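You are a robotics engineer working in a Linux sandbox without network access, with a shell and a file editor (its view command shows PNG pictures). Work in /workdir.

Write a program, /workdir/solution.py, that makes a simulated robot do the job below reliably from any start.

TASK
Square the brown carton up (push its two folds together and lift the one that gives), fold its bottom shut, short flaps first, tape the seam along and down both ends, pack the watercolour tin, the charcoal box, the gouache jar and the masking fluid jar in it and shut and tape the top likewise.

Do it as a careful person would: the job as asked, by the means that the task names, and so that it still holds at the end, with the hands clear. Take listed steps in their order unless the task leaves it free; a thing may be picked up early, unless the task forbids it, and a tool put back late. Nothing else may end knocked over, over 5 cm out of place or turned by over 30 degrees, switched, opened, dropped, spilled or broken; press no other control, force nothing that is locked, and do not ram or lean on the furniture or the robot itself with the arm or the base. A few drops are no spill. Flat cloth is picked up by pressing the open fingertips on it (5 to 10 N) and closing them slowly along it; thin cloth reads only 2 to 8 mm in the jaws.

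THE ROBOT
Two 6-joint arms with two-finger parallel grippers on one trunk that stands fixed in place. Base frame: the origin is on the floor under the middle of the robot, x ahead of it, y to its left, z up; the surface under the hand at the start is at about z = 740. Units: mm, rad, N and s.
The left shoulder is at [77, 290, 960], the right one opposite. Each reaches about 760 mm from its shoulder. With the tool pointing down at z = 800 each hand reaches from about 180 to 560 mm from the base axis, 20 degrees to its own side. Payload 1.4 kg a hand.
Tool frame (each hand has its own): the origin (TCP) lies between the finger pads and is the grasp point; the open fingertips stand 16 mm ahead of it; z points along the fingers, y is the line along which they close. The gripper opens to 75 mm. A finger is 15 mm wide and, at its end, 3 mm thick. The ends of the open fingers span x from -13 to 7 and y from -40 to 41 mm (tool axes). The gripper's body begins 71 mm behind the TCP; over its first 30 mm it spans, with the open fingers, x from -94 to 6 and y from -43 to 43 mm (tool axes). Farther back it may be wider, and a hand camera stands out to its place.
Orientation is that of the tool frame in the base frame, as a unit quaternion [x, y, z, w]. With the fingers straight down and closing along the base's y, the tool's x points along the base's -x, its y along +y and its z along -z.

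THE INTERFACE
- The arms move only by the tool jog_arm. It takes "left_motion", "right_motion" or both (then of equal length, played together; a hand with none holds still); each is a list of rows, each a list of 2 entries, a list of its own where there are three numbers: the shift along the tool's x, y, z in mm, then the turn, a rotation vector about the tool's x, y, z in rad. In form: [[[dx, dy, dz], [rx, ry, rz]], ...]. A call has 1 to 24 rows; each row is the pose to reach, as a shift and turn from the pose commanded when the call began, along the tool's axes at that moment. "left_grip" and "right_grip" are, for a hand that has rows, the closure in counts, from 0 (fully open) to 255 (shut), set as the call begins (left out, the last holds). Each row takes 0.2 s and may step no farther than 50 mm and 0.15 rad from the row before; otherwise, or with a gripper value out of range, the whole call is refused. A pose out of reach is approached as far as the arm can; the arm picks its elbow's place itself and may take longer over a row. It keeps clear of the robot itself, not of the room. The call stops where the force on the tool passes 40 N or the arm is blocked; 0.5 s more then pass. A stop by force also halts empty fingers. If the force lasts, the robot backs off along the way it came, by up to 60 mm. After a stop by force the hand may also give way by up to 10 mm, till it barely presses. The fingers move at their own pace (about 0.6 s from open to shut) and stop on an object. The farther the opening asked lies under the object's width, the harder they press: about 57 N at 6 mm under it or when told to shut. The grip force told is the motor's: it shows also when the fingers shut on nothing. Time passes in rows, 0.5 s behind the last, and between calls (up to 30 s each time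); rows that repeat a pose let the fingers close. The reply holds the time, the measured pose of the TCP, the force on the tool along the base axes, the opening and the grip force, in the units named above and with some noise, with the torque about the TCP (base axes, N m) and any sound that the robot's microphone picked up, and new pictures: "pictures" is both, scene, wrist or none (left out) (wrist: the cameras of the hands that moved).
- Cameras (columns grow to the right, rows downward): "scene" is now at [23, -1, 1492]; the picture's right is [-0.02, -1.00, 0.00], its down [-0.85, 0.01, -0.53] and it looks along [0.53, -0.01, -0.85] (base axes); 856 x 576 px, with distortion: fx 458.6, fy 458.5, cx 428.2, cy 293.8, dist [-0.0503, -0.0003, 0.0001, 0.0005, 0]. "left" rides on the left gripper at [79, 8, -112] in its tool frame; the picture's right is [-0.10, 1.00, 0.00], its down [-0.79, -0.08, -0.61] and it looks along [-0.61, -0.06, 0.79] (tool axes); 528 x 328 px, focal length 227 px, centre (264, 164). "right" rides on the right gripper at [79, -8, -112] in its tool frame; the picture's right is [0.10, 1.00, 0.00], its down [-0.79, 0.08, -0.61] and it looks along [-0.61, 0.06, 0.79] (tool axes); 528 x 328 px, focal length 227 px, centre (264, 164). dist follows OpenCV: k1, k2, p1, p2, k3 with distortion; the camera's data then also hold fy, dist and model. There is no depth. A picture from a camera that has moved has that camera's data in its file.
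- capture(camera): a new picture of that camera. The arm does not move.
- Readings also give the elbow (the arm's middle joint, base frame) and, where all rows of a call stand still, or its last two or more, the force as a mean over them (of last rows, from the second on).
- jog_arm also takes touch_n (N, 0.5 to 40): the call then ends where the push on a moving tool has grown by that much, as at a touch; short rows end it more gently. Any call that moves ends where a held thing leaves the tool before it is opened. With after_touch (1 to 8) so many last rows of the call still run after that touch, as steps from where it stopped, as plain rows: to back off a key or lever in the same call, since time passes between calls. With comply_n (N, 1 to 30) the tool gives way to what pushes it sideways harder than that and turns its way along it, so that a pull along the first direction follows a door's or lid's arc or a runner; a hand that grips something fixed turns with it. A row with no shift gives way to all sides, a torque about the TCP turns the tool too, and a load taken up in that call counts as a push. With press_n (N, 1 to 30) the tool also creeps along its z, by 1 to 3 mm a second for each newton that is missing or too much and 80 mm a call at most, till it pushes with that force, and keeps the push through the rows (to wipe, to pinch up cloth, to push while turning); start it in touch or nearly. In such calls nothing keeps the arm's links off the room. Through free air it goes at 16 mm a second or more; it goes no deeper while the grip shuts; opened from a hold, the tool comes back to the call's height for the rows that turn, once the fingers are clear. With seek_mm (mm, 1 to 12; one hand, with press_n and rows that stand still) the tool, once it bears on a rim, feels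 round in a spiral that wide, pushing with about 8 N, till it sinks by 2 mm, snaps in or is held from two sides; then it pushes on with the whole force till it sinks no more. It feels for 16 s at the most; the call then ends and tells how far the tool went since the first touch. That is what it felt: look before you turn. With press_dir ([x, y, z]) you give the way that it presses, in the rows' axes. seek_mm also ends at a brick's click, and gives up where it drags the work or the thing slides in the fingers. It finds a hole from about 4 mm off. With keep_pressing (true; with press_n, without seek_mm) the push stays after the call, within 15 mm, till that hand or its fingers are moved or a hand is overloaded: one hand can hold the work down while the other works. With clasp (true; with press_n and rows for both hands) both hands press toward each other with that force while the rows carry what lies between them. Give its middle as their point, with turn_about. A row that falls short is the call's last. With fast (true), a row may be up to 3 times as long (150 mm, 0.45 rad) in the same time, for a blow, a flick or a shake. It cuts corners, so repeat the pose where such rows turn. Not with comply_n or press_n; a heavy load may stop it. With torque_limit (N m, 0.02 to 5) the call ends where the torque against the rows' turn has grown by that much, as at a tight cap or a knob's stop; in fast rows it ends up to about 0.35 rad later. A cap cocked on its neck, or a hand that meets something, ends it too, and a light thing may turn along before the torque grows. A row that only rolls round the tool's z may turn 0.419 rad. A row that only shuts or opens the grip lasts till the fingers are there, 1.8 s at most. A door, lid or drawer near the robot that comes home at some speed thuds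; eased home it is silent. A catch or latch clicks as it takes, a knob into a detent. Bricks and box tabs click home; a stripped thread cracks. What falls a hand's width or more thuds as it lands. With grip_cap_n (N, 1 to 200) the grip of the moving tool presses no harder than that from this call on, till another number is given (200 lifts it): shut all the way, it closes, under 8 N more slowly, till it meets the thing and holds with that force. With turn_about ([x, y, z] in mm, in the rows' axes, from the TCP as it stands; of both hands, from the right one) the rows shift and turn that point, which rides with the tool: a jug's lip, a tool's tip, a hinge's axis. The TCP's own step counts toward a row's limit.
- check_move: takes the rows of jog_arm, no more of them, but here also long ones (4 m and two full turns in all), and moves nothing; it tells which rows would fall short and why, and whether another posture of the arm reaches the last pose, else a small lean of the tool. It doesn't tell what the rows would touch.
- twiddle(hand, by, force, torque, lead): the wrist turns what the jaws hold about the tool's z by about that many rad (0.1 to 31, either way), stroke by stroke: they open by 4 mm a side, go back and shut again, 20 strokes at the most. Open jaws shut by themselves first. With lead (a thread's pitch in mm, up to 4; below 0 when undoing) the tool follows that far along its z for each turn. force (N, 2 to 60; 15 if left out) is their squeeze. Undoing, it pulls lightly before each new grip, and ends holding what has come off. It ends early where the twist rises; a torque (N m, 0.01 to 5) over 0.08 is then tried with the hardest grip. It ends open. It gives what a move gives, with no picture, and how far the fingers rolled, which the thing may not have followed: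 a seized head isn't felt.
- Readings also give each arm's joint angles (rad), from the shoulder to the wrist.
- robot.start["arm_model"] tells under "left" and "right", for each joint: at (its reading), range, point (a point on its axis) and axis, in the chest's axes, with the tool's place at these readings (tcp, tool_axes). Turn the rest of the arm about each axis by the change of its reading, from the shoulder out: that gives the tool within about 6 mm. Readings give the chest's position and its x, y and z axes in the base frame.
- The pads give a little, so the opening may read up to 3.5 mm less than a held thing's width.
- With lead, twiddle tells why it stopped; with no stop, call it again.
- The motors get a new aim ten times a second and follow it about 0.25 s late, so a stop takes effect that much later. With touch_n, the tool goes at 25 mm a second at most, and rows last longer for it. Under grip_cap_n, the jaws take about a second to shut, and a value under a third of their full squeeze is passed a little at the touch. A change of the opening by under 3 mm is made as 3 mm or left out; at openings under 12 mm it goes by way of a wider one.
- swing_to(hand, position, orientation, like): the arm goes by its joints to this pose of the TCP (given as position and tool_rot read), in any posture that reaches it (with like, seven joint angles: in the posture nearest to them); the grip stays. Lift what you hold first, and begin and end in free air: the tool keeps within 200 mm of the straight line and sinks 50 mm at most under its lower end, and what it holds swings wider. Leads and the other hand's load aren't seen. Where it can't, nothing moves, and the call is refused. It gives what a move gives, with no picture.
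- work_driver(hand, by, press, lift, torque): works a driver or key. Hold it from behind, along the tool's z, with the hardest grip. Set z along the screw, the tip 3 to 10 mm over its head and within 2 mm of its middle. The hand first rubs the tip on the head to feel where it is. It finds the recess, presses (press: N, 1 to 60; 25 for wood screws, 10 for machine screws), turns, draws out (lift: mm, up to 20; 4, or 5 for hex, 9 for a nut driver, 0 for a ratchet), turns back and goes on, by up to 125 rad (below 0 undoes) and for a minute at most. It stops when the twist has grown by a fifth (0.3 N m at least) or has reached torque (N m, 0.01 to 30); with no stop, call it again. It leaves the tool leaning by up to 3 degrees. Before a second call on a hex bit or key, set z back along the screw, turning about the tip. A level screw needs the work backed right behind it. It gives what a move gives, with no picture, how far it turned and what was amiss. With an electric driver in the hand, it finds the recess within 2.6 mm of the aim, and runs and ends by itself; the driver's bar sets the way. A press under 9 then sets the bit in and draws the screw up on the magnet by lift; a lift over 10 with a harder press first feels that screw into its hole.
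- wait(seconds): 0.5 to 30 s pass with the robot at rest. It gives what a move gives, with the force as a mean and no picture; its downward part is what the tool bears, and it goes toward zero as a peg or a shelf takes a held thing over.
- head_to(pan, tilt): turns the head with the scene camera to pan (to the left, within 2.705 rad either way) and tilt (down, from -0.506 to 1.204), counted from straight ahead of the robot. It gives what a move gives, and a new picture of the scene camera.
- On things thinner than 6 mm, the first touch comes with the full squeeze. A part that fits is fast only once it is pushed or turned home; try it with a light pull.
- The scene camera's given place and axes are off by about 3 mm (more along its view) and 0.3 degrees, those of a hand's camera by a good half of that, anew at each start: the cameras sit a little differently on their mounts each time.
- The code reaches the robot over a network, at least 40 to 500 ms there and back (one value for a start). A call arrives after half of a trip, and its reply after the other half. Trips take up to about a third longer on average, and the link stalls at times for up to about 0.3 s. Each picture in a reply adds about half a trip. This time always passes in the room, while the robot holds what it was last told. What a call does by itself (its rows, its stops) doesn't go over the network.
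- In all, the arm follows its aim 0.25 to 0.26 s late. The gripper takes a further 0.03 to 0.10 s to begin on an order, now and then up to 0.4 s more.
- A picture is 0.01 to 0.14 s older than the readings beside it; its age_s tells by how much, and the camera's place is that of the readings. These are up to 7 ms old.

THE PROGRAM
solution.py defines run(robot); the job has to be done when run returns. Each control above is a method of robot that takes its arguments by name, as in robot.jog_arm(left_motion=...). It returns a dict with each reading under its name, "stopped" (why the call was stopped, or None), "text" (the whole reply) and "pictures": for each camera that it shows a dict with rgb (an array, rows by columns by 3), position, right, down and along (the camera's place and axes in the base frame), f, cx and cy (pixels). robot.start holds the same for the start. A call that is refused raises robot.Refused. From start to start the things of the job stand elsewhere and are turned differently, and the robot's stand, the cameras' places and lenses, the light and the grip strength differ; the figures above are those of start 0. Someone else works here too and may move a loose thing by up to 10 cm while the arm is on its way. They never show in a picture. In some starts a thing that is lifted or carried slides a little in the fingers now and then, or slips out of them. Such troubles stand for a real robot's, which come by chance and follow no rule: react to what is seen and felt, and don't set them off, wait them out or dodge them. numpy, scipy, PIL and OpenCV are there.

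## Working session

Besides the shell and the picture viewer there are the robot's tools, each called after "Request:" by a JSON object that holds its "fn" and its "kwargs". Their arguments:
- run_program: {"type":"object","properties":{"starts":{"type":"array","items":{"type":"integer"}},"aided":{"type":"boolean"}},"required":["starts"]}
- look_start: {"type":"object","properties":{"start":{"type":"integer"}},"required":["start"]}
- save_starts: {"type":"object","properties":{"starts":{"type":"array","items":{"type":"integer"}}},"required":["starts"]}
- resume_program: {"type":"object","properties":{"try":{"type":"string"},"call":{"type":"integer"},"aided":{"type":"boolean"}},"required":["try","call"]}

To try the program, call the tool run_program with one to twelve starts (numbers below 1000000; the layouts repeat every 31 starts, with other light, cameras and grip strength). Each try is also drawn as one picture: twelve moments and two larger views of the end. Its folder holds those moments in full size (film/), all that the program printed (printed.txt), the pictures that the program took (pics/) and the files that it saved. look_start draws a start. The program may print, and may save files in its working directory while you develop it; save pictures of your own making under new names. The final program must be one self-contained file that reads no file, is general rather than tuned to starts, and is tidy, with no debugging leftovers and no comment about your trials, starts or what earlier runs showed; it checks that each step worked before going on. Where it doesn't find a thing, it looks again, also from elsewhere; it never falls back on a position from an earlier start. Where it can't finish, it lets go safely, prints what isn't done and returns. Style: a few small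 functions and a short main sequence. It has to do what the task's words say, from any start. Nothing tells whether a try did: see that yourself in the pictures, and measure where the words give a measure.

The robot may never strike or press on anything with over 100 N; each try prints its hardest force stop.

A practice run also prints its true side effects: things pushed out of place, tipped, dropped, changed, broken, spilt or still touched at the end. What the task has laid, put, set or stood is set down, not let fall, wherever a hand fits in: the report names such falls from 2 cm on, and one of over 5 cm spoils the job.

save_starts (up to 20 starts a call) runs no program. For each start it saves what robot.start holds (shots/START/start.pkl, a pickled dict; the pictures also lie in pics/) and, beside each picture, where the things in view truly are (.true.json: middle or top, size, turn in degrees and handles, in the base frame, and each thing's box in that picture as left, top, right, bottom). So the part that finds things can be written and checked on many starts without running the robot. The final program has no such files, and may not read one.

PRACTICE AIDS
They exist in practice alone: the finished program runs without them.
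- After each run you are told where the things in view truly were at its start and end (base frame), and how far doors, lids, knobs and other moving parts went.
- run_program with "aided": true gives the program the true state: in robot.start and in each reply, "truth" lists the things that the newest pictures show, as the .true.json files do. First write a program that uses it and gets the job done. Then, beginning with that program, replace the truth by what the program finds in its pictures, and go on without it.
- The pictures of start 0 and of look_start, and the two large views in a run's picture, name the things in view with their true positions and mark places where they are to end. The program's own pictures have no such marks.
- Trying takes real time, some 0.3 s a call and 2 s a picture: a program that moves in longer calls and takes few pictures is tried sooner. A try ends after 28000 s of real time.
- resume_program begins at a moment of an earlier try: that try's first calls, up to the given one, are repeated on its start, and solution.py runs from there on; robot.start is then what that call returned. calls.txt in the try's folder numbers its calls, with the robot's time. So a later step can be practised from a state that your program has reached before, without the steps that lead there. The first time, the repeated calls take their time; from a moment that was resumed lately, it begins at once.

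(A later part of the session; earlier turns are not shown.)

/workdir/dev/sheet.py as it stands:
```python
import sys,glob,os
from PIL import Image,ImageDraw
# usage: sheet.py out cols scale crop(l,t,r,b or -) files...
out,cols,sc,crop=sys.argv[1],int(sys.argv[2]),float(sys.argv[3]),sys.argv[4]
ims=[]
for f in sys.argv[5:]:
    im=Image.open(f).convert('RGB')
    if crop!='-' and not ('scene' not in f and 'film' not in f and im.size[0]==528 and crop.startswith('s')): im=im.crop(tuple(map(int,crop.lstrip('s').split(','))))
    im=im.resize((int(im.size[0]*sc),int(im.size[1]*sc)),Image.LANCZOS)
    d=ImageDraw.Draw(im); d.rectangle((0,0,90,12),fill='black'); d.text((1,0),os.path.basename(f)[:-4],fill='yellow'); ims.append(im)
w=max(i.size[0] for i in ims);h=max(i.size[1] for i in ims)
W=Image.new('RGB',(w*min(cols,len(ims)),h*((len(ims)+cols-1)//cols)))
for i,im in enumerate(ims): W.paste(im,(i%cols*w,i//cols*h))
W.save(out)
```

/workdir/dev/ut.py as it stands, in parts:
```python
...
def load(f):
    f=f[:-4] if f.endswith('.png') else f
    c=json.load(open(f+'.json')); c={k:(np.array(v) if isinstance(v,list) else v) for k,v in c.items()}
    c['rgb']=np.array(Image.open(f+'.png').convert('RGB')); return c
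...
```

Request:
{"fn": "resume_program", "kwargs": {"try": "025_start1", "call": 77, "aided": true}}

```text
start 1: the program ran to its end; ended at 147 s after 10 calls; force stops 0; side effects: kit carton left is still touched; kit carton left top is still touched; kit carton back top is still touched; picture: runs/029_start1/film.png
truly, at the start (base frame, mm): brown carton middle [402.0, -53.0, 742.0], turned -97.0 degrees; watercolour tin middle [436.0, 133.0, 751.0], turned 90.0 degrees; brown carton inside top [358.0, -48.0, 813.0], turned -97.0 degrees; charcoal box middle [624.0, 222.0, 753.0], turned 26.0 degrees; gouache jar middle [421.0, 218.0, 761.0], turned 131.0 degrees; masking fluid jar middle [577.0, 105.0, 761.0], turned -72.0 degrees; brown carton back bottom flap middle [300.0, -182.0, 751.0], turned to 0.0 degrees (shut 90.0, open 0.0); brown carton front bottom flap middle [317.0, -43.0, 742.0], turned to 0.0 degrees (shut 90.0, open 0.0); brown carton left bottom flap middle [324.0, -14.0, 748.0], turned to 0.0 degrees (shut 90.0, open 0.0); brown carton back wall middle [386.0, -192.0, 751.0], turned to 178.0 degrees (shut 90.0, open 0.0); brown carton left wall middle [406.0, -23.0, 748.0], turned to 2.0 degrees (shut 90.0, open 0.0); brown carton left top flap middle [488.0, -33.0, 748.0], turned to 0.0 degrees (shut 90.0, open 0.0); brown carton back top flap middle [472.0, -202.0, 751.0], turned to 0.0 degrees (shut 90.0, open 0.0); brown carton front top flap middle [488.0, -63.0, 742.0], turned to 0.0 degrees (shut 90.0, open 0.0)
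truly, at the end (base frame, mm): watercolour tin middle [437.0, 135.0, 751.0], turned 90.0 degrees; charcoal box middle [624.0, 222.0, 753.0], turned 26.0 degrees; gouache jar middle [421.0, 218.0, 761.0], turned 131.0 degrees; masking fluid jar middle [577.0, 105.0, 761.0], turned -72.0 degrees; brown carton left wall middle [420.0, 28.0, 892.0], turned to 121.8 degrees (shut 90.0, open 0.0); brown carton left top flap middle [501.0, 16.0, 892.0], turned to 1.0 degrees (shut 90.0, open 0.0); brown carton right wall middle [393.0, -156.0, 813.0], turned to 121.8 degrees (shut 90.0, open 0.0); brown carton right top flap middle [475.0, -168.0, 813.0], turned to -0.0 degrees (shut 90.0, open 0.0); brown carton left bottom flap middle [338.0, 40.0, 892.0], turned to 0.0 degrees (shut 90.0, open 0.0); brown carton back wall middle [408.0, -55.0, 923.0], turned to 58.2 degrees (shut 90.0, open 0.0); brown carton back top flap middle [493.0, -67.0, 923.0], turned to 0.0 degrees (shut 90.0, open 0.0); brown carton right bottom flap middle [311.0, -145.0, 813.0], turned to -0.0 degrees (shut 90.0, open 0.0); brown carton front top flap middle [490.0, -86.0, 782.0], turned to 1.3 degrees (shut 90.0, open 0.0); brown carton back bottom flap middle [322.0, -42.0, 923.0], turned to 0.2 degrees (shut 90.0, open 0.0); brown carton front bottom flap middle [320.0, -61.0, 782.0], turned to 1.0 degrees (shut 90.0, open 0.0); carton leaflet middle [750.0, -93.0, 873.0], turned -99.0 degrees
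truly, parts that move: brown carton back bottom flap turns from 90 (shut) to 0 (open) degrees: 0 at the start, 0 to 0.2 on the way, 0.2 at the end; brown carton front bottom flap turns from 90 (shut) to 0 (open) degrees: 0 at the start, 0 to 1.2 on the way, 1 at the end; brown carton left bottom flap turns from 90 (shut) to 0 (open) degrees: 0 at the start, 0 to 0 on the way, 0 at the end; brown carton back wall turns from 90 (shut) to 0 (open) degrees: 178 at the start, 58.2 to 178 on the way, 58.2 at the end; brown carton left wall turns from 90 (shut) to 0 (open) degrees: 2 at the start, 2 to 121.8 on the way, 121.8 at the end; brown carton left top flap turns from 90 (shut) to 0 (open) degrees: 0 at the start, 0 to 1.1 on the way, 1 at the end; brown carton back top flap turns from 90 (shut) to 0 (open) degrees: 0 at the start, -0.2 to 0 on the way, 0 at the end; brown carton front top flap turns from 90 (shut) to 0 (open) degrees: 0 at the start, 0 to 1.3 on the way, 1.3 at the end
10 #78 | l p 431,87,856 off 0,-2,-3 deg 0,0,0 F 2,11,-2 w 40.0 | r p 402,-147,858 off 0,2,-1 deg 0,0,-1 F -2,-9,-2 w 40.0
     [432.0, 71.0, 836.0] 89.9 [409.0, -131.0, 836.0] 10
15 #79 | l p 434,84,865 off 0,-2,-3 deg 0,0,0 F 1,11,-1 w 40.0 | r p 405,-149,864 off -1,2,-4 deg -1,0,-1 F -2,-9,-2 w 40.0
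     [434.0, 69.0, 845.0] 90.6 [409.0, -133.0, 842.0] 15
18 #80 | l p 436,83,868 off 0,-2,-4 deg 0,0,0 F 1,9,-2 w 40.0 | r p 408,-151,870 off 0,2,-2 deg 0,0,-1 F -1,-9,-1 w 40.0
     [434.0, 68.0, 847.0] 90.3 [408.0, -134.0, 847.0] 18
21 #81 | l p 437,82,873 off -1,-1,-3 deg 0,0,0 F 0,10,-3 w 40.0 | r p 410,-152,875 off 1,2,-1 deg 0,0,0 F -2,-10,-1 w 40.0
     [434.0, 67.0, 853.0] 91.1 [408.0, -135.0, 850.0] 20
25 #82 | l p 439,80,879 off -1,-1,-3 deg 0,0,0 F 1,11,-2 w 40.0 | r p 413,-153,881 off 1,2,0 deg 0,0,0 F 0,-8,-1 w 40.0
     [425.0, 65.0, 814.0] 92.3 [399.0, -137.0, 814.0] 0
35 #83 | l p 445,72,887 off -2,-5,-5 deg 1,0,-1 F 1,8,-1 w 40.0 | r p 417,-157,894 off 0,3,2 deg 0,-1,1 F -1,-8,-2 w 40.0
     [424.0, 52.0, 826.0] 102.7 [392.0, -149.0, 813.0] 4
50 #84 | l p 455,66,900 off 0,-5,1 deg 0,-1,-1 F 1,9,0 w 40.3 | r p 422,-160,896 off -4,7,-3 deg 0,0,1 F -3,-8,0 w 40.0
     [426.0, 39.0, 842.0] 113.3 [384.0, -159.0, 824.0] 9
70 #85 | l p 450,42,893 off -14,-20,0 deg 0,0,-3 F -2,2,0 w 40.0 | r p 432,-161,897 off -4,14,5 deg 2,0,2 F -1,1,2 w 40.0
     [420.0, 29.0, 892.0] 121.8 [393.0, -156.0, 813.0] 24
```

```bash
cd /workdir/dev; rm -f *.png; d=$(ls -d ../runs/*start* | tail -1); python3 sheet.py a.png 3 1 s180,130,708,458 $(ls $d/pics/*left.png | tail -3) $(ls $d/pics/*right.png | tail -2) $(ls $d/pics/*scene.png | tail -1)
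```

```text
(no output)
```

View /workdir/dev/a.png

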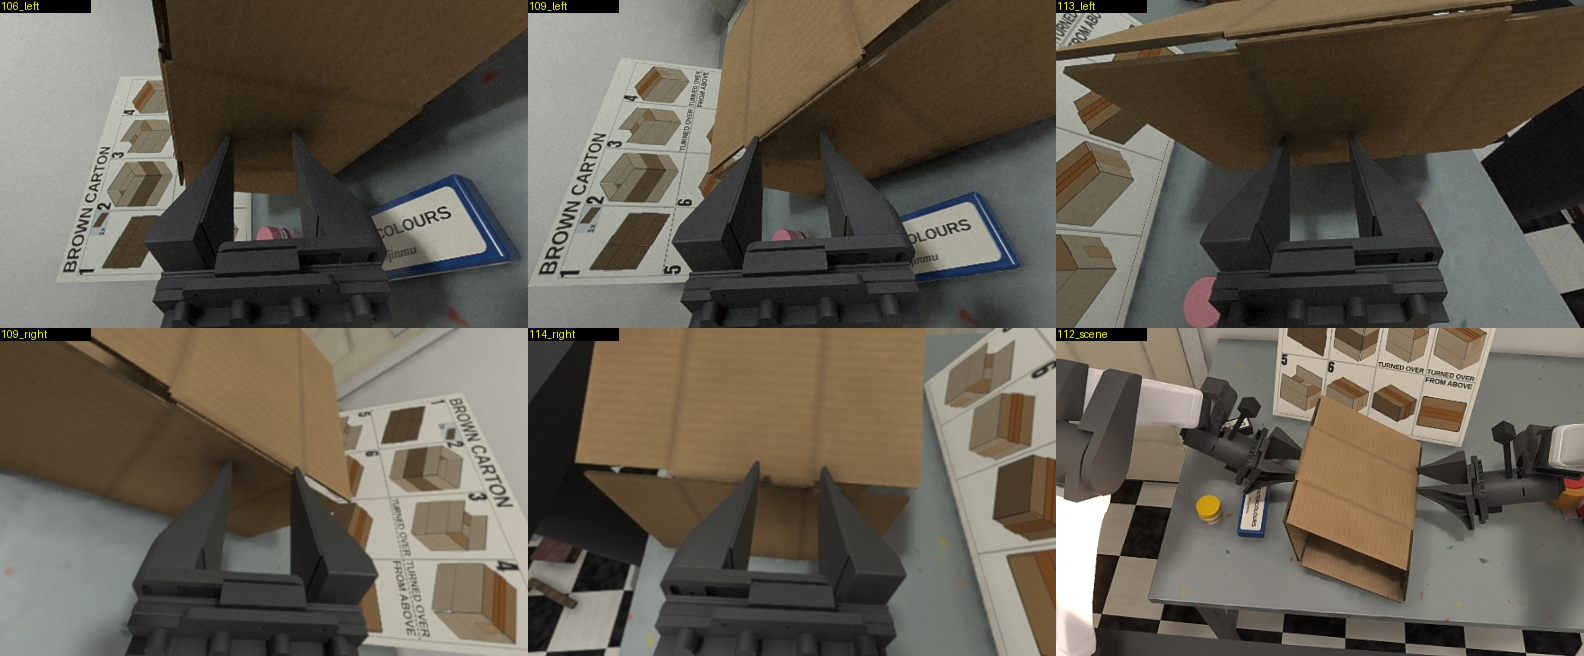

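```bash
cd /workdir; ls; ls dev runs
```

```text
dev
pics
runs
shots
solution.py
start0
dev:
a.png
b.sh
cal.py
cal2.py
dry.py
e1.py
e10.py
e11.py
e2.py
e3.py
e4.py
e5.py
e6.py
e7.py
e8.py
e9.py
g0.py
k0.py
lib0.py
lib1.py
s1.py
s2.py
s3.py
s4.py
s5.py
sheet.py
t1.py
t2.py
t3.py
tab.py
ut.py
x.py

runs:
002_start1
004_start13
005_start13
006_start19
007_start19
008_start19
009_start19
010_start1
011_start1
012_start1
013_start1
014_start1
015_start1
016_start1
017_start1
018_start1
019_start1
020_start1
021_start1
022_start1
023_start1
024_start1
025_start1
026_start1
027_start1
028_start1
029_start1
```

```bash
cd /workdir/dev; cat lib0.py; cat lib1.py; cat g0.py; cat b.sh
```

```text
import numpy as np
import cv2
from scipy.spatial.transform import Rotation

TABLE = 740.0
UP = np.array([0.0, 0.0, 1.0])
LIMITS = np.array([[-2.583, 3.019], [-1.535, 2.059], [0.035, 3.054], [-1.535, 1.535], [0.035, 3.106], [-2.059, 2.059]])


def unit(v):
    v = np.asarray(v, float)
    return v / np.linalg.norm(v)


def rot(axis, angle):
    return Rotation.from_rotvec(unit(axis) * angle).as_matrix()


def rotvec(R):
    return Rotation.from_matrix(R).as_rotvec()


def pose(p=(0, 0, 0), R=None):
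    T = np.eye(4)
    T[:3, 3] = p
    if R is not None:
        T[:3, :3] = R
    return T


def axes(z, x=None, y=None):
    """Rotation with the given z axis and its x (or y) axis as near as can be to the given one."""
    z = unit(z)
    x = np.cross(y, z) if x is None else np.asarray(x, float)
    x = unit(x - z * (x @ z))
    return np.column_stack([x, np.cross(z, x), z])


def at(T, p):
    return np.asarray(p, float) @ T[:3, :3].T + T[:3, 3]


def inv(T):
    return pose(-T[:3, :3].T @ T[:3, 3], T[:3, :3].T)


def blend(A, B, s):
    R = A[:3, :3] @ Rotation.from_rotvec(s * rotvec(A[:3, :3].T @ B[:3, :3])).as_matrix()
    return pose(A[:3, 3] + s * (B[:3, 3] - A[:3, 3]), R)


def Rx(a):
    c, s = np.cos(a), np.sin(a)
    return np.array([[1, 0, 0], [0, c, -s], [0, s, c]])


def Ry(a):
    c, s = np.cos(a), np.sin(a)
    return np.array([[c, 0, s], [0, 1, 0], [-s, 0, c]])


def Rz(a):
    c, s = np.cos(a), np.sin(a)
    return np.array([[c, -s, 0], [s, c, 0], [0, 0, 1]])


TOOL0 = np.array([[0.0, 0, 1], [0, 1, 0], [-1, 0, 0]])


def chain(side, q):
    """Shoulder, elbow, wrist pitch and wrist yaw points, and the tool's pose. side: +1 left, -1 right."""
    R = Rz(-side * q[0])
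    p0 = np.array([60, 300 * side, 960.0]) + R @ [20, 0, 0]
    p1 = p0 + R @ Ry(q[1]) @ [0, 0, 264]
    p2 = p1 + R @ Ry(q[1] + q[2] - np.pi / 2) @ [245, 0, 60]
    R = R @ Ry(q[1] + q[2] - np.pi / 2 + q[3])
    p3 = p2 + R @ [74, 0, 0]
    R = R @ Rz(side * (q[4] - np.pi / 2)) @ Rx(-side * q[5]) @ TOOL0
    return np.array([p0, p1, p2, p3]), pose(p3 + R @ [44, 0, 166.3], R)


def fk(side, q):
    return chain(side, q)[1]


def ik(side, T):
    """Joint angles for a tool pose (limits not applied), or None if it is too far."""
    w = at(T, [-44, 0, -166.3]) - [60, 300 * side, 960]
    yaw = np.arctan2(w[1], w[0])
    M = Rz(-yaw) @ T[:3, :3] @ TOOL0.T
    side_turn = np.arcsin(np.clip(M[1, 0], -1, 1))
    pitch = np.arctan2(-M[2, 0], M[0, 0])
    N = (Ry(pitch) @ Rz(side_turn)).T @ M
    roll = np.arctan2(N[2, 1], N[1, 1])
    r, h = np.hypot(w[0], w[1]) - 20 - 74 * np.cos(pitch), w[2] + 74 * np.sin(pitch)
    fore = np.hypot(245, 60)
    c = (r * r + h * h - 264 ** 2 - fore ** 2) / (2 * 264 * fore)
    if abs(c) > 1:
        return None
    bend = np.arccos(c)
    q1 = np.arctan2(r, h) - np.arctan2(fore * np.sin(bend), 264 + fore * c)
    q2 = bend + np.arctan2(60, 245)
    return np.array([-side * yaw, q1, q2, pitch - q1 - q2 + np.pi / 2, np.pi / 2 + side * side_turn, -side * roll])


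def slack(side, T):
    """How far (rad) the pose keeps from the nearest joint limit; below 0 it is out of reach."""
    q = ik(side, T)
    if q is None:
        return -1.0
    return min((q - LIMITS[:, 0]).min(), (LIMITS[:, 1] - q).min(), q[2] - 0.3)

import pickle, os
np.set_printoptions(precision=1, suppress=True, linewidth=200)
SIDE = {'left': 1, 'right': -1}
CAM = {'left': pose([79, 7.6, -111.8], np.array([[-.098, .995, 0], [-.787, -.078, -.612], [-.609, -.06, .791]]).T),
       'right': pose([79, -7.6, -111.8], np.array([[.098, .995, 0], [-.787, .078, -.612], [-.609, .06, .791]]).T)}
DOWN = axes([0, 0, -1], [-1, 0, 0])
STIFF = np.array([80, 80, 80, 10, 10, 10.0])
RUB = np.array([5, 20, 14, 11, 9, 10]) * 1e-3
CAL1 = {'left': ([17, -5, 15, 15, 26, 2], [13, 1, 0]), 'right': ([11, 18, -16, 14, 29, 46], [4, -1, 0])}


def jacobian(side, q):
    T = fk(side, q)
    cols = []
    for d in np.eye(6) * 1e-5:
        U = fk(side, q + d)
        cols.append(np.r_[(U[:3, 3] - T[:3, 3]) / 1000, rotvec(U[:3, :3] @ T[:3, :3].T)] / 1e-5)
    return np.array(cols).T


class Arm:
    def __init__(s, h):
        s.h, s.side = h, SIDE[h]
        s.off, s.shift = np.array(CAL1[h][0]) * 1e-3, np.array(CAL1[h][1], float)
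        s.sense, s.bias, s.load = np.zeros(6), np.zeros(6), None

    def true(s, q):
        return pose(s.shift) @ fk(s.side, q + s.off)

    def solve(s, T):
        U = pose(-s.shift) @ T
        if slack(s.side, U) < 0:
            raise RuntimeError(f'{s.h} out of reach {T[:3,3]} {ik(s.side,U)}')
        return ik(s.side, U) - s.off

    def sag(s, q):
        W = np.zeros(6)
        R = fk(s.side, q)[:3, :3]
        for l in (s.load, getattr(s, 'push', None)):
            if l is not None:
                W += np.r_[l[0], np.cross(R @ l[1] / 1000, l[0])]
        return jacobian(s.side, q).T @ W / STIFF if W.any() else 0

    def aim(s, T):
        q = s.solve(T)
        s.sense = np.clip(s.sense + (q - s.want) / 0.003, -1, 1)
        s.bias = s.bias * np.exp(-np.abs(q - s.want) / 0.15)
        s.want, s.goal = q, T
        return fk(s.side, np.clip(q + s.bias + RUB * s.sense + s.sag(q), LIMITS[:, 0] + .004, LIMITS[:, 1] - .004))


class Rig:
    def __init__(s, robot):
        s.robot = robot
        s.r = robot.start
        s.log = []
        s.arm = {h: Arm(h) for h in SIDE}
        s.n = 0
        s.things, s.mem, s.states = {}, {}, {}
        s.note(s.r)
        for h in SIDE:
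            s.sync(h)

    def note(s, r):
        s.things.update(s.truth(r))

    def q(s, h):
        return np.delete(s.r[h + '_joint angles'], 2)

    def read(s, h):
        return pose(s.r[h + '_position'], Rotation.from_quat(s.r[h + '_tool_rot']).as_matrix())

    def pose(s, h):
        return s.arm[h].true(s.q(h))

    def goal(s, h):
        return s.arm[h].goal

    def sync(s, h):
        a = s.arm[h]
        a.cmd, a.want, a.goal, a.sense, a.bias = s.read(h), s.q(h), s.pose(h), np.zeros(6), np.zeros(6)

    def call(s, name, **kw):
        r = getattr(s.robot, name)(**kw)
        s.r = {**s.r, **r} if name == 'capture' else r
        s.n += 1
        s.note(r)
        s.log.append((name, kw, {k: v for k, v in s.r.items() if k != 'pictures'}, {h: s.arm[h].cmd.copy() for h in SIDE}))
        s.states[s.n] = pickle.dumps(dict(n=s.n, things=s.things, mem=s.mem, arms={h: dict(vars(a)) for h, a in s.arm.items()}))
        return s.r

    def save(s):
        pickle.dump(s.log, open('log.pkl', 'wb'))
        pickle.dump(s.states, open('states.pkl', 'wb'))

    def restore(s, st):
        s.n, s.things, s.mem = st['n'], st['things'], st['mem']
        for h in SIDE:
            vars(s.arm[h]).update(st['arms'][h])

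    def swing(s, h, T):
        a = s.arm[h]
        a.cmd = T = a.aim(T)
        return s.call('swing_to', hand=h, position=T[:3, 3].tolist(), orientation=Rotation.from_matrix(T[:3, :3]).as_quat().tolist())

    def send(s, rows, **kw):
        """rows: commanded poses for each hand."""
        for h in rows:
            rows[h] = [s.arm[h].cmd] + rows[h]
        out = {h: [] for h in rows}
        for i in range(len(rows[h]) - 1):
            k = max(max(np.linalg.norm(w[i + 1][:3, 3] - w[i][:3, 3]) / 49, np.linalg.norm(rotvec(w[i][:3, :3].T @ w[i + 1][:3, :3])) / 0.148) for w in rows.values())
            k = max(1, int(np.ceil(k)))
            for h, w in rows.items():
                out[h] += [blend(w[i], w[i + 1], j / k) for j in range(1, k + 1)]
        total = len(out[h])
        pics = kw.pop('pictures', None)
        for a in range(0, total, 24):
            args = dict(kw)
            if pics and a + 24 >= total:
                args['pictures'] = pics
            for h in rows:
                rel = [inv(s.arm[h].cmd) @ T for T in out[h][a:a + 24]]
                args[h + '_motion'] = [[T[:3, 3].tolist(), rotvec(T[:3, :3]).tolist()] for T in rel]
                s.arm[h].cmd = out[h][a:a + 24][-1]
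            s.call('jog_arm', **args)
            for k in s.r:
                if 'out of reach' in k or 'short' in k:
                    raise RuntimeError(f'SHORT {s.n} {k} {s.r[k]}')
            if s.r['stopped']:
                print('STOPPED', s.n, s.r['stopped'])
                for h in rows:
                    s.sync(h)
                s.states[s.n] = pickle.dumps(dict(n=s.n, things=s.things, mem=s.mem, arms={h: dict(vars(a)) for h, a in s.arm.items()}))
                break
        return s.r

    def move(s, left=None, right=None, step=25, turn=0.09, hold=1, settle=0, **kw):
        way = {h: [s.goal(h)] + (list(p) if isinstance(p, list) else [p]) for h, p in (('left', left), ('right', right)) if p is not None}
        n = max(len(w) for w in way.values())
        for w in way.values():
            w += [w[-1]] * (n - len(w))
        rows = {h: [] for h in way}
        for i in range(n - 1):
            k = max(max(np.linalg.norm(w[i + 1][:3, 3] - w[i][:3, 3]) / step, np.linalg.norm(rotvec(w[i][:3, :3].T @ w[i + 1][:3, :3])) / turn) for w in way.values())
            k = max(1, int(np.ceil(k - 1e-6)))
            for h, w in way.items():
                rows[h] += [s.arm[h].aim(blend(w[i], w[i + 1], j / k)) for j in range(1, k + 1)]
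        for h in way:
            rows[h] += [rows[h][-1]] * hold
        pics = kw.pop('pictures', None) if settle or kw.get('pictures') is None else None
        s.send(rows, **kw)
        for i in range(settle):
            s.settle(way, **({'pictures': pics} if pics and i == settle - 1 else {}))
        return s.r

    def travel(s, left=None, right=None, **kw):
        way = {}
        for h, p in (('left', left), ('right', right)):
            if p is not None:
                a = s.arm[h]
                qs = [a.want] + [a.solve(T) for T in (p if isinstance(p, list) else [p])]
                way[h] = [a.true(u + (v - u) * t) for u, v in zip(qs, qs[1:]) for t in np.linspace(0, 1, 9)[1:]]
        return s.move(**way, **{'step': 48, 'turn': .145, **kw})

    def settle(s, hands, **kw):
        rows = {}
        for h in hands:
            a = s.arm[h]
            e = a.want - s.q(h)
            big = np.abs(e) > np.array([2, 2, 2, 4, 4, 6]) * 1e-3
            a.sense = np.where(big, np.sign(e), a.sense)
            a.bias = a.bias + e * big
            rows[h] = [a.aim(a.goal)] * 2
        s.send(rows, **kw)

    def grip(s, h, width, **kw):
        return s.move(**{h: s.goal(h), h + '_grip': int(round(255 * (1 - width / 75)))}, hold=3, **kw)

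    def show(s, tag='', hands=SIDE):
        o = f'{tag} #{s.n}'
        for h in hands:
            T, G = s.pose(h), s.goal(h)
            I = lambda v: ','.join('%d' % round(x) for x in v)
            o += f" | {h[0]} p {I(T[:3,3])} off {I(T[:3,3]-G[:3,3])} deg {I(np.degrees(rotvec(T[:3,:3]@G[:3,:3].T)))} F {I(s.r[h+'_contact_force'])} w {s.r[h+'_width']}"
        print(o)

    def truth(s, r=None):
        return {t['name'].replace('brown carton ', ''): t for t in (r or s.r).get('truth', [])}

    def angles(s):
        print('   ', ' '.join(''.join(w[0] if w != 'bottom' else '_' for w in k.split())+':%d'%t['now'] for k, t in sorted(s.truth().items()) if 'now' in t), s.truth().get('inside',{}).get('top'), s.truth().get('inside',{}).get('yaw'))


def tip(p, R):
    return pose(p - 16 * R[:, 2], R)


def D(x):
    return np.radians(x)


def run(robot):
    g = Rig(robot)
    if STATE:
        import base64
        g.restore(pickle.loads(base64.b64decode(STATE)))
    try:
        main(g)
    except RuntimeError as e:
        print('ERR', e)
    finally:
        g.save()

ROL=np.array([141.5,-50.5,0])
def hold_at(gam,flip,gx):
    g=D(gam)
    return pose([gx,-17,-4],axes([np.sin(g),0,-np.cos(g)],x=[1 if flip else -1,0,0]))
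def gunpose(p,t,th):
    n=-UP; th=D(th)
    gx=np.cos(th)*n+np.sin(th)*t; gy=np.sin(th)*n-np.cos(th)*t
    R=np.column_stack([gx,gy,np.cross(gx,gy)])
    return pose(p-R@ROL,R)
def up(T,d): return pose([0,0,d])@T
def gun(g):
    t=g.things['red tape gun']; print('   gun',t); return pose(t['centre'],Rz(D(t['yaw'])))
def look(p,eye,side):
    z=unit(np.array(p,float)-eye); x=unit(np.cross(z,UP))
    Ts=[pose(eye,np.column_stack([x,np.cross(z,x),z])@Rz(D(r)))@inv(CAM[side]) for r in (180,135,225,90,270)]
    return next((T for T in Ts if slack(SIDE[side],T)>.15),Ts[0])
X,Y=np.eye(3)[:2]
def claspers(C,d,gap=0,toe=23,off=(0,0)):
    # C: frame with y along the carton's long axis; d: pitch of the hands
    out={}
    for h,side in SIDE.items():
        dv=np.array([np.cos(D(d)),0,-np.sin(D(d))]); e=np.cross(dv,Y)
        R=axes(-side*np.cos(D(toe))*Y+np.sin(D(toe))*dv,x=-dv)
        out[h]=C@pose(off[0]*dv+off[1]*e+side*(101+gap)*Y-R@[7,0,16],R)
    return out
def squeeze(g,F,C):
    for h,side in SIDE.items(): g.arm[h].push=(-side*F*C[:3,1],np.array([7,0,16.]))
def parts(g):
    T=g.truth()
    print('    ',' '.join(''.join(w[0] if w != 'bottom' else '_' for w in k.split())+':%d'%t['now']+('(%d,%d,%d)'%tuple(t['centre']) if 'wall' in k else '') for k, t in sorted(T.items()) if 'now' in t), 'front',[T.get('brown carton',{}).get(k) for k in ('centre','yaw','tilt')])

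def cl(C,a,gap=0,off=(0,20),d0=(20,27),toe=25):
    out={}
    for (h,side),d in zip(SIDE.items(),d0):
        dv=np.array([np.cos(D(d)),0,-np.sin(D(d))])
        R=axes(-side*np.cos(D(toe))*Y+np.sin(D(toe))*dv,x=-dv)
        out[h]=C@pose(R=Ry(D(a)))@pose([off[0],side*(102+gap),off[1]]-R@[7,0,16],R)
    return out
#!/bin/bash
# b.sh exp.py [runnumber call]
cd /workdir; cat dev/lib0.py dev/lib1.py "$1" > solution.py
if [ -n "$2" ]; then python3 -c "
import pickle,base64,glob
d=glob.glob('runs/$2_*')[0]; print(d)
open('solution.py','a').write('STATE = %r\n'%base64.b64encode(pickle.load(open(d+'/states.pkl','rb'))[$3]).decode())"; else echo "STATE = None" >> solution.py; fi
python3 -c "import ast;ast.parse(open('solution.py').read())"
```

View /workdir/start0/pics/000_scene.png

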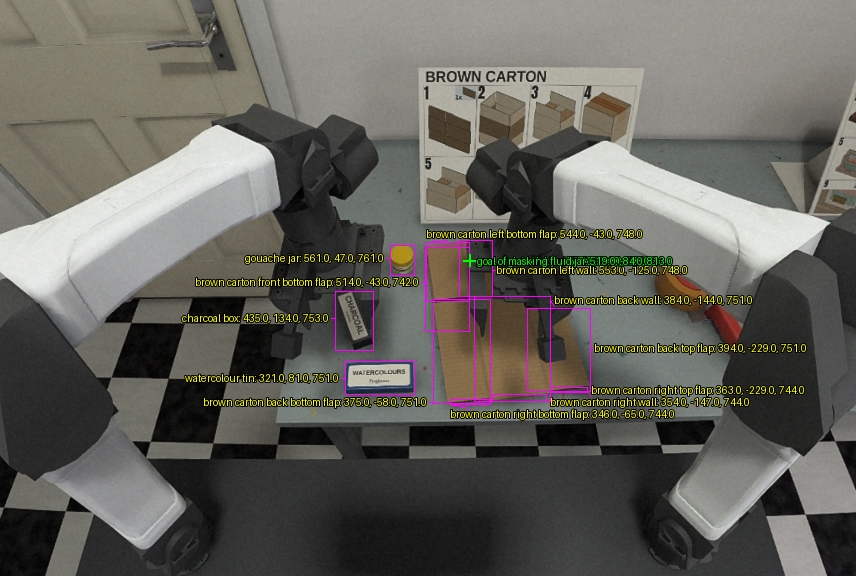

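```bash
cd /workdir; cat dev/e5.py dev/e6.py dev/e7.py dev/e8.py; ls shots/1 shots/1/pics; cat shots/1/pics/000_scene.true.json | python3 -c "
import json,sys
for t in json.load(sys.stdin): print(t)"
```

```text
def main(g):
    for name,(tl,tr,zl,zr) in dict(V1=(16,16,3,4),V2=(35,0,3,4),V3=(55,55,3,8),V4=(16,40,3,9)).items():
        t = g.things['inside']
        yaw=np.radians(t['yaw']); a=-np.array([np.cos(yaw),np.sin(yaw),0]); b=np.array([-np.sin(yaw),np.cos(yaw),0])
        O=np.array([*t['top'][:2],740.])+45*b
        def tilt(al,be): return axes(a*np.tan(np.radians(al))+b*np.tan(np.radians(be))-UP,y=a)
        RL,RR=tilt(-tl,0),tilt(tr,0)
        g.move(left=tip(O+110*a+80*UP,RL),right=tip(O-252*a+80*UP,RR),left_grip=255,right_grip=255)
        g.move(left=tip(O+110*a+zl*UP,RL),right=tip(O-252*a+zr*UP,RR),step=15,settle=1)
        g.move(left=tip(O+102*a+zl*UP,RL),right=tip(O-242*a+zr*UP,RR),step=5); g.show(name)
        for F in (5,10,15,20,25,30):
            g.arm['left'].push=(-F*a,np.array([0,0,14.])); g.arm['right'].push=(F*a,np.array([0,0,14.]))
            g.move(left=g.goal('left'),right=g.goal('right'),**({'pictures':'scene'} if F%10==0 else {}))
            if F%10==0:
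                g.show(F); g.angles()
                if g.things['left wall']['now']>4: return
        g.move(right=pose(10*UP)@g.goal('right'),pictures='scene',step=5); g.show('lift'); g.angles()
        if g.things['left wall']['now']>4: return
        for F in (20,10,0):
            g.arm['left'].push=(-F*a,np.array([0,0,14.])); g.arm['right'].push=(F*a,np.array([0,0,14.]))
            g.move(left=g.goal('left'),right=g.goal('right'),hold=0)
        g.move(left=[tip(O+112*a+zl*UP,RL),tip(O+112*a+80*UP,RL)],right=[tip(O-262*a+zr*UP,RR),tip(O-262*a+80*UP,RR)],pictures='scene')

def main(g):
    t = g.things['inside']
    yaw=np.radians(t['yaw']); a=-np.array([np.cos(yaw),np.sin(yaw),0]); b=np.array([-np.sin(yaw),np.cos(yaw),0])
    O=np.array([*t['top'][:2],740.])+45*b
    def tilt(al,be): return axes(a*np.tan(np.radians(al))+b*np.tan(np.radians(be))-UP,y=a)
    RR=g.goal('right')[:3,:3]; pl=at(g.goal('left'),[0,0,16])
    def push(F): 
        for h in SIDE: g.arm[h].push=(-SIDE[h]*F*a,np.array([0,0,14.]))
    B=O-100*a+3*UP
    def arc(an,r=141,o=0):
        c,s=np.cos(D(an)),np.sin(D(an)); return B+r*(-c*a+s*UP)+o*(-s*a-c*UP)
    for an,F,r,o,tl in ((14,15,141,0,16),(25,6,141,0,16),(40,3,141,0,20),(60,2,141,1,28),(80,1,138,3,35),(95,1,135,4,45),(110,1,130,4,55)):
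        push(F)
        g.move(left=tip(pl,tilt(-tl,0)),right=tip(arc(an,r,o),RR),step=10,pictures='scene'); g.show(an); g.angles()
    push(0)
    g.move(right=tip(arc(70,150,20),RR),step=20,hold=3,pictures='scene'); g.angles()
    g.call('wait',seconds=5); g.call('capture',camera='scene'); g.angles()

def frame(g):
    t = g.things['brown carton']
    yaw=np.radians(t['yaw']); a=-np.array([np.cos(yaw),np.sin(yaw),0]); b=np.array([-np.sin(yaw),np.cos(yaw),0])
    return np.array([*t['centre'][:2],740.]),a,b

def main(g):
    O,a,b=frame(g)
    P=g.pose('right')
    for d in ((10,10),(20,20),(30,35),(45,50),(60,65),(80,90)):
        g.move(right=pose(-a*d[0]+UP*d[1])@P,step=15,pictures='scene'); g.show(d); g.angles()
    g.call('wait',seconds=20); g.call('capture',camera='scene'); g.angles()

def main(g):
    g.call('head_to',pan=-0.5,tilt=0.9); g.things.setdefault('red tape gun',dict(centre=[504,-489,769],yaw=9))
    G=gun(g); H=hold_at(0,0,-72)
    g.move(right=[up(G@H,150)],left=pose([330,250,1000],DOWN),step=45,turn=.14)
    g.move(right=up(G@H,40),settle=1,pictures='wrist'); g.show('above',['right'])
    g.move(right=G@H,settle=1,step=15); g.show('at',['right'])
    g.grip('right',0,pictures='both'); g.show('grip',['right']); gun(g)
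    g.arm['right'].load=(3*UP,at(inv(H),[20,0,0]))
    g.move(right=up(G@H,40),step=15,pictures='scene',hold=3); g.show('lift',['right']); gun(g); print(g.r['right_moment'])
    G2=pose([450,-420,769],Rz(D(70)))
    g.move(right=up(G2@H,40),pictures='scene',hold=3); g.show('turned',['right']); gun(g)
    g.move(right=up(G2@H,3),step=15)
    g.arm['right'].load=None
    g.move(right=G2@H,step=15); g.grip('right',75)
    g.move(right=up(G2@H,70),pictures='scene'); G=gun(g)
    H=hold_at(15,1,-48)
    mid=pose([400,-480,880],Rz(D(-20))@DOWN)
    g.move(right=[mid,up(G@H,70)],step=45,turn=.14)
    g.move(right=up(G@H,40),settle=1); g.move(right=G@H,settle=1,step=15); g.show('at',['right'])
    g.grip('right',0,pictures='both'); g.show('grip',['right']); G=gun(g)
    g.mem['H']=H=inv(G)@g.pose('right'); print(H)
    g.arm['right'].load=(3*UP,at(inv(H),[20,0,0]))
    g.move(right=up(G@H,150),pictures='scene',hold=3); g.show('lift',['right']); gun(g); print(g.r['right_moment'])
    g.call('head_to',pan=-0.2,tilt=0.9)
    g.move(right=gunpose(np.array([450,-250,850.]),np.array([0,1.,0]),-10)@H,left=look([450,-250,850],np.array([480,100,950.]),'left'),pictures='both',hold=3); g.show('upright'); gun(g); print(g.r['right_moment'])
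shots/1:
pics
start.pkl

shots/1/pics:
000_left.json
000_left.png
000_left.true.json
000_right.json
000_right.png
000_right.true.json
000_scene.json
000_scene.png
000_scene.true.json
time_s
things
```

```bash
cd /workdir; cat shots/1/pics/000_scene.true.json | python3 -c "
import json,sys
for t in json.load(sys.stdin)['things']: print(t)"; ls runs/002_start1 runs/002_start1/pics runs/004_start13/pics; cat dev/sheet.py
```

```text
{'name': 'brown carton', 'centre': [402.0, -53.0, 742.0], 'size': [200.0, 101.0, 4.0], 'yaw': -97.0, 'tilt': 0, 'foot_top_z': [740.0, 743.0]}
{'name': 'watercolour tin', 'centre': [436.0, 133.0, 751.0], 'size': [50.0, 115.0, 22.0], 'yaw': 90.0, 'tilt': 0, 'foot_top_z': [740.0, 762.0], 'box': [362, 283, 396, 341]}
{'name': 'brown carton inside', 'top': [358.0, -48.0, 813.0], 'size': [188.0, 128.0], 'yaw': -97.0}
{'name': 'charcoal box', 'centre': [624.0, 222.0, 753.0], 'size': [36.0, 110.0, 26.0], 'yaw': 26.0, 'tilt': 0, 'foot_top_z': [740.0, 766.0], 'box': [352, 217, 378, 243]}
{'name': 'gouache jar', 'centre': [421.0, 218.0, 761.0], 'size': [45.0, 45.0, 42.0], 'yaw': 131.0, 'tilt': 0, 'foot_top_z': [740.0, 782.0], 'box': [320, 297, 347, 327]}
{'name': 'masking fluid jar', 'centre': [577.0, 105.0, 761.0], 'size': [41.0, 41.0, 42.0], 'yaw': -72.0, 'tilt': 0, 'foot_top_z': [740.0, 782.0], 'box': [390, 237, 411, 264]}
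{'name': 'brown carton back bottom flap', 'centre': [300.0, -182.0, 751.0], 'handles': [[270.0, -211.0, 751.0]], 'moves': 'turns', 'axis': [-0.12, -0.99, 0.0], 'pivot': [336.0, -186.0, 751.0], 'now': 0.0, 'shut_open': [90.0, 0.0], 'box': [490, 361, 604, 420]}
{'name': 'brown carton front bottom flap', 'centre': [317.0, -43.0, 742.0], 'handles': [[293.0, -8.0, 742.0]], 'moves': 'turns', 'axis': [0.12, 0.99, 0.0], 'pivot': [352.0, -47.0, 742.0], 'now': 0.0, 'shut_open': [90.0, 0.0], 'box': [411, 363, 521, 407]}
{'name': 'brown carton left bottom flap', 'centre': [324.0, -14.0, 748.0], 'handles': [[294.0, -33.0, 749.0]], 'moves': 'turns', 'axis': [-0.12, -0.99, 0.03], 'pivot': [359.0, -18.0, 748.0], 'now': 0.0, 'shut_open': [90.0, 0.0], 'box': [412, 347, 491, 396]}
{'name': 'brown carton back wall', 'centre': [386.0, -192.0, 751.0], 'moves': 'turns', 'axis': [-0.99, 0.12, 0.0], 'pivot': [374.0, -292.0, 749.0], 'now': 178.0, 'shut_open': [90.0, 0.0], 'box': [492, 313, 605, 382]}
{'name': 'brown carton left wall', 'centre': [406.0, -23.0, 748.0], 'moves': 'turns', 'axis': [-0.99, 0.12, 0.0], 'pivot': [398.0, -93.0, 749.0], 'now': 2.0, 'shut_open': [90.0, 0.0], 'box': [417, 305, 498, 359]}
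{'name': 'brown carton left top flap', 'centre': [488.0, -33.0, 748.0], 'handles': [[515.0, -36.0, 748.0]], 'moves': 'turns', 'axis': [0.12, 0.99, -0.03], 'pivot': [452.0, -29.0, 748.0], 'now': 0.0, 'shut_open': [90.0, 0.0], 'box': [429, 276, 501, 315]}
{'name': 'brown carton back top flap', 'centre': [472.0, -202.0, 751.0], 'handles': [[499.0, -205.0, 751.0]], 'moves': 'turns', 'axis': [0.12, 0.99, 0.0], 'pivot': [436.0, -198.0, 751.0], 'now': 0.0, 'shut_open': [90.0, 0.0], 'box': [501, 297, 603, 331]}
{'name': 'brown carton front top flap', 'centre': [488.0, -63.0, 742.0], 'handles': [[515.0, -66.0, 742.0]], 'moves': 'turns', 'axis': [-0.12, -0.99, 0.0], 'pivot': [453.0, -59.0, 742.0], 'now': 0.0, 'shut_open': [90.0, 0.0], 'box': [436, 275, 502, 315]}
runs/002_start1:
pics

runs/002_start1/pics:
000_left.json
000_left.png
000_right.json
000_right.png
000_scene.json
000_scene.png

runs/004_start13/pics:
000_left.json
000_left.png
000_right.json
000_right.png
000_scene.json
000_scene.png
003_scene.json
003_scene.png
004_scene.json
004_scene.png
005_scene.json
005_scene.png
006_scene.json
006_scene.png
007_scene.json
007_scene.png
import sys,glob,os
from PIL import Image,ImageDraw
# usage: sheet.py out cols scale crop(l,t,r,b or -) files...
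out,cols,sc,crop=sys.argv[1],int(sys.argv[2]),float(sys.argv[3]),sys.argv[4]
ims=[]
for f in sys.argv[5:]:
    im=Image.open(f).convert('RGB')
    if crop!='-' and not ('scene' not in f and 'film' not in f and im.size[0]==528 and crop.startswith('s')): im=im.crop(tuple(map(int,crop.lstrip('s').split(','))))
    im=im.resize((int(im.size[0]*sc),int(im.size[1]*sc)),Image.LANCZOS)
    d=ImageDraw.Draw(im); d.rectangle((0,0,90,12),fill='black'); d.text((1,0),os.path.basename(f)[:-4],fill='yellow'); ims.append(im)
w=max(i.size[0] for i in ims);h=max(i.size[1] for i in ims)
W=Image.new('RGB',(w*min(cols,len(ims)),h*((len(ims)+cols-1)//cols)))
for i,im in enumerate(ims): W.paste(im,(i%cols*w,i//cols*h))
W.save(out)
```

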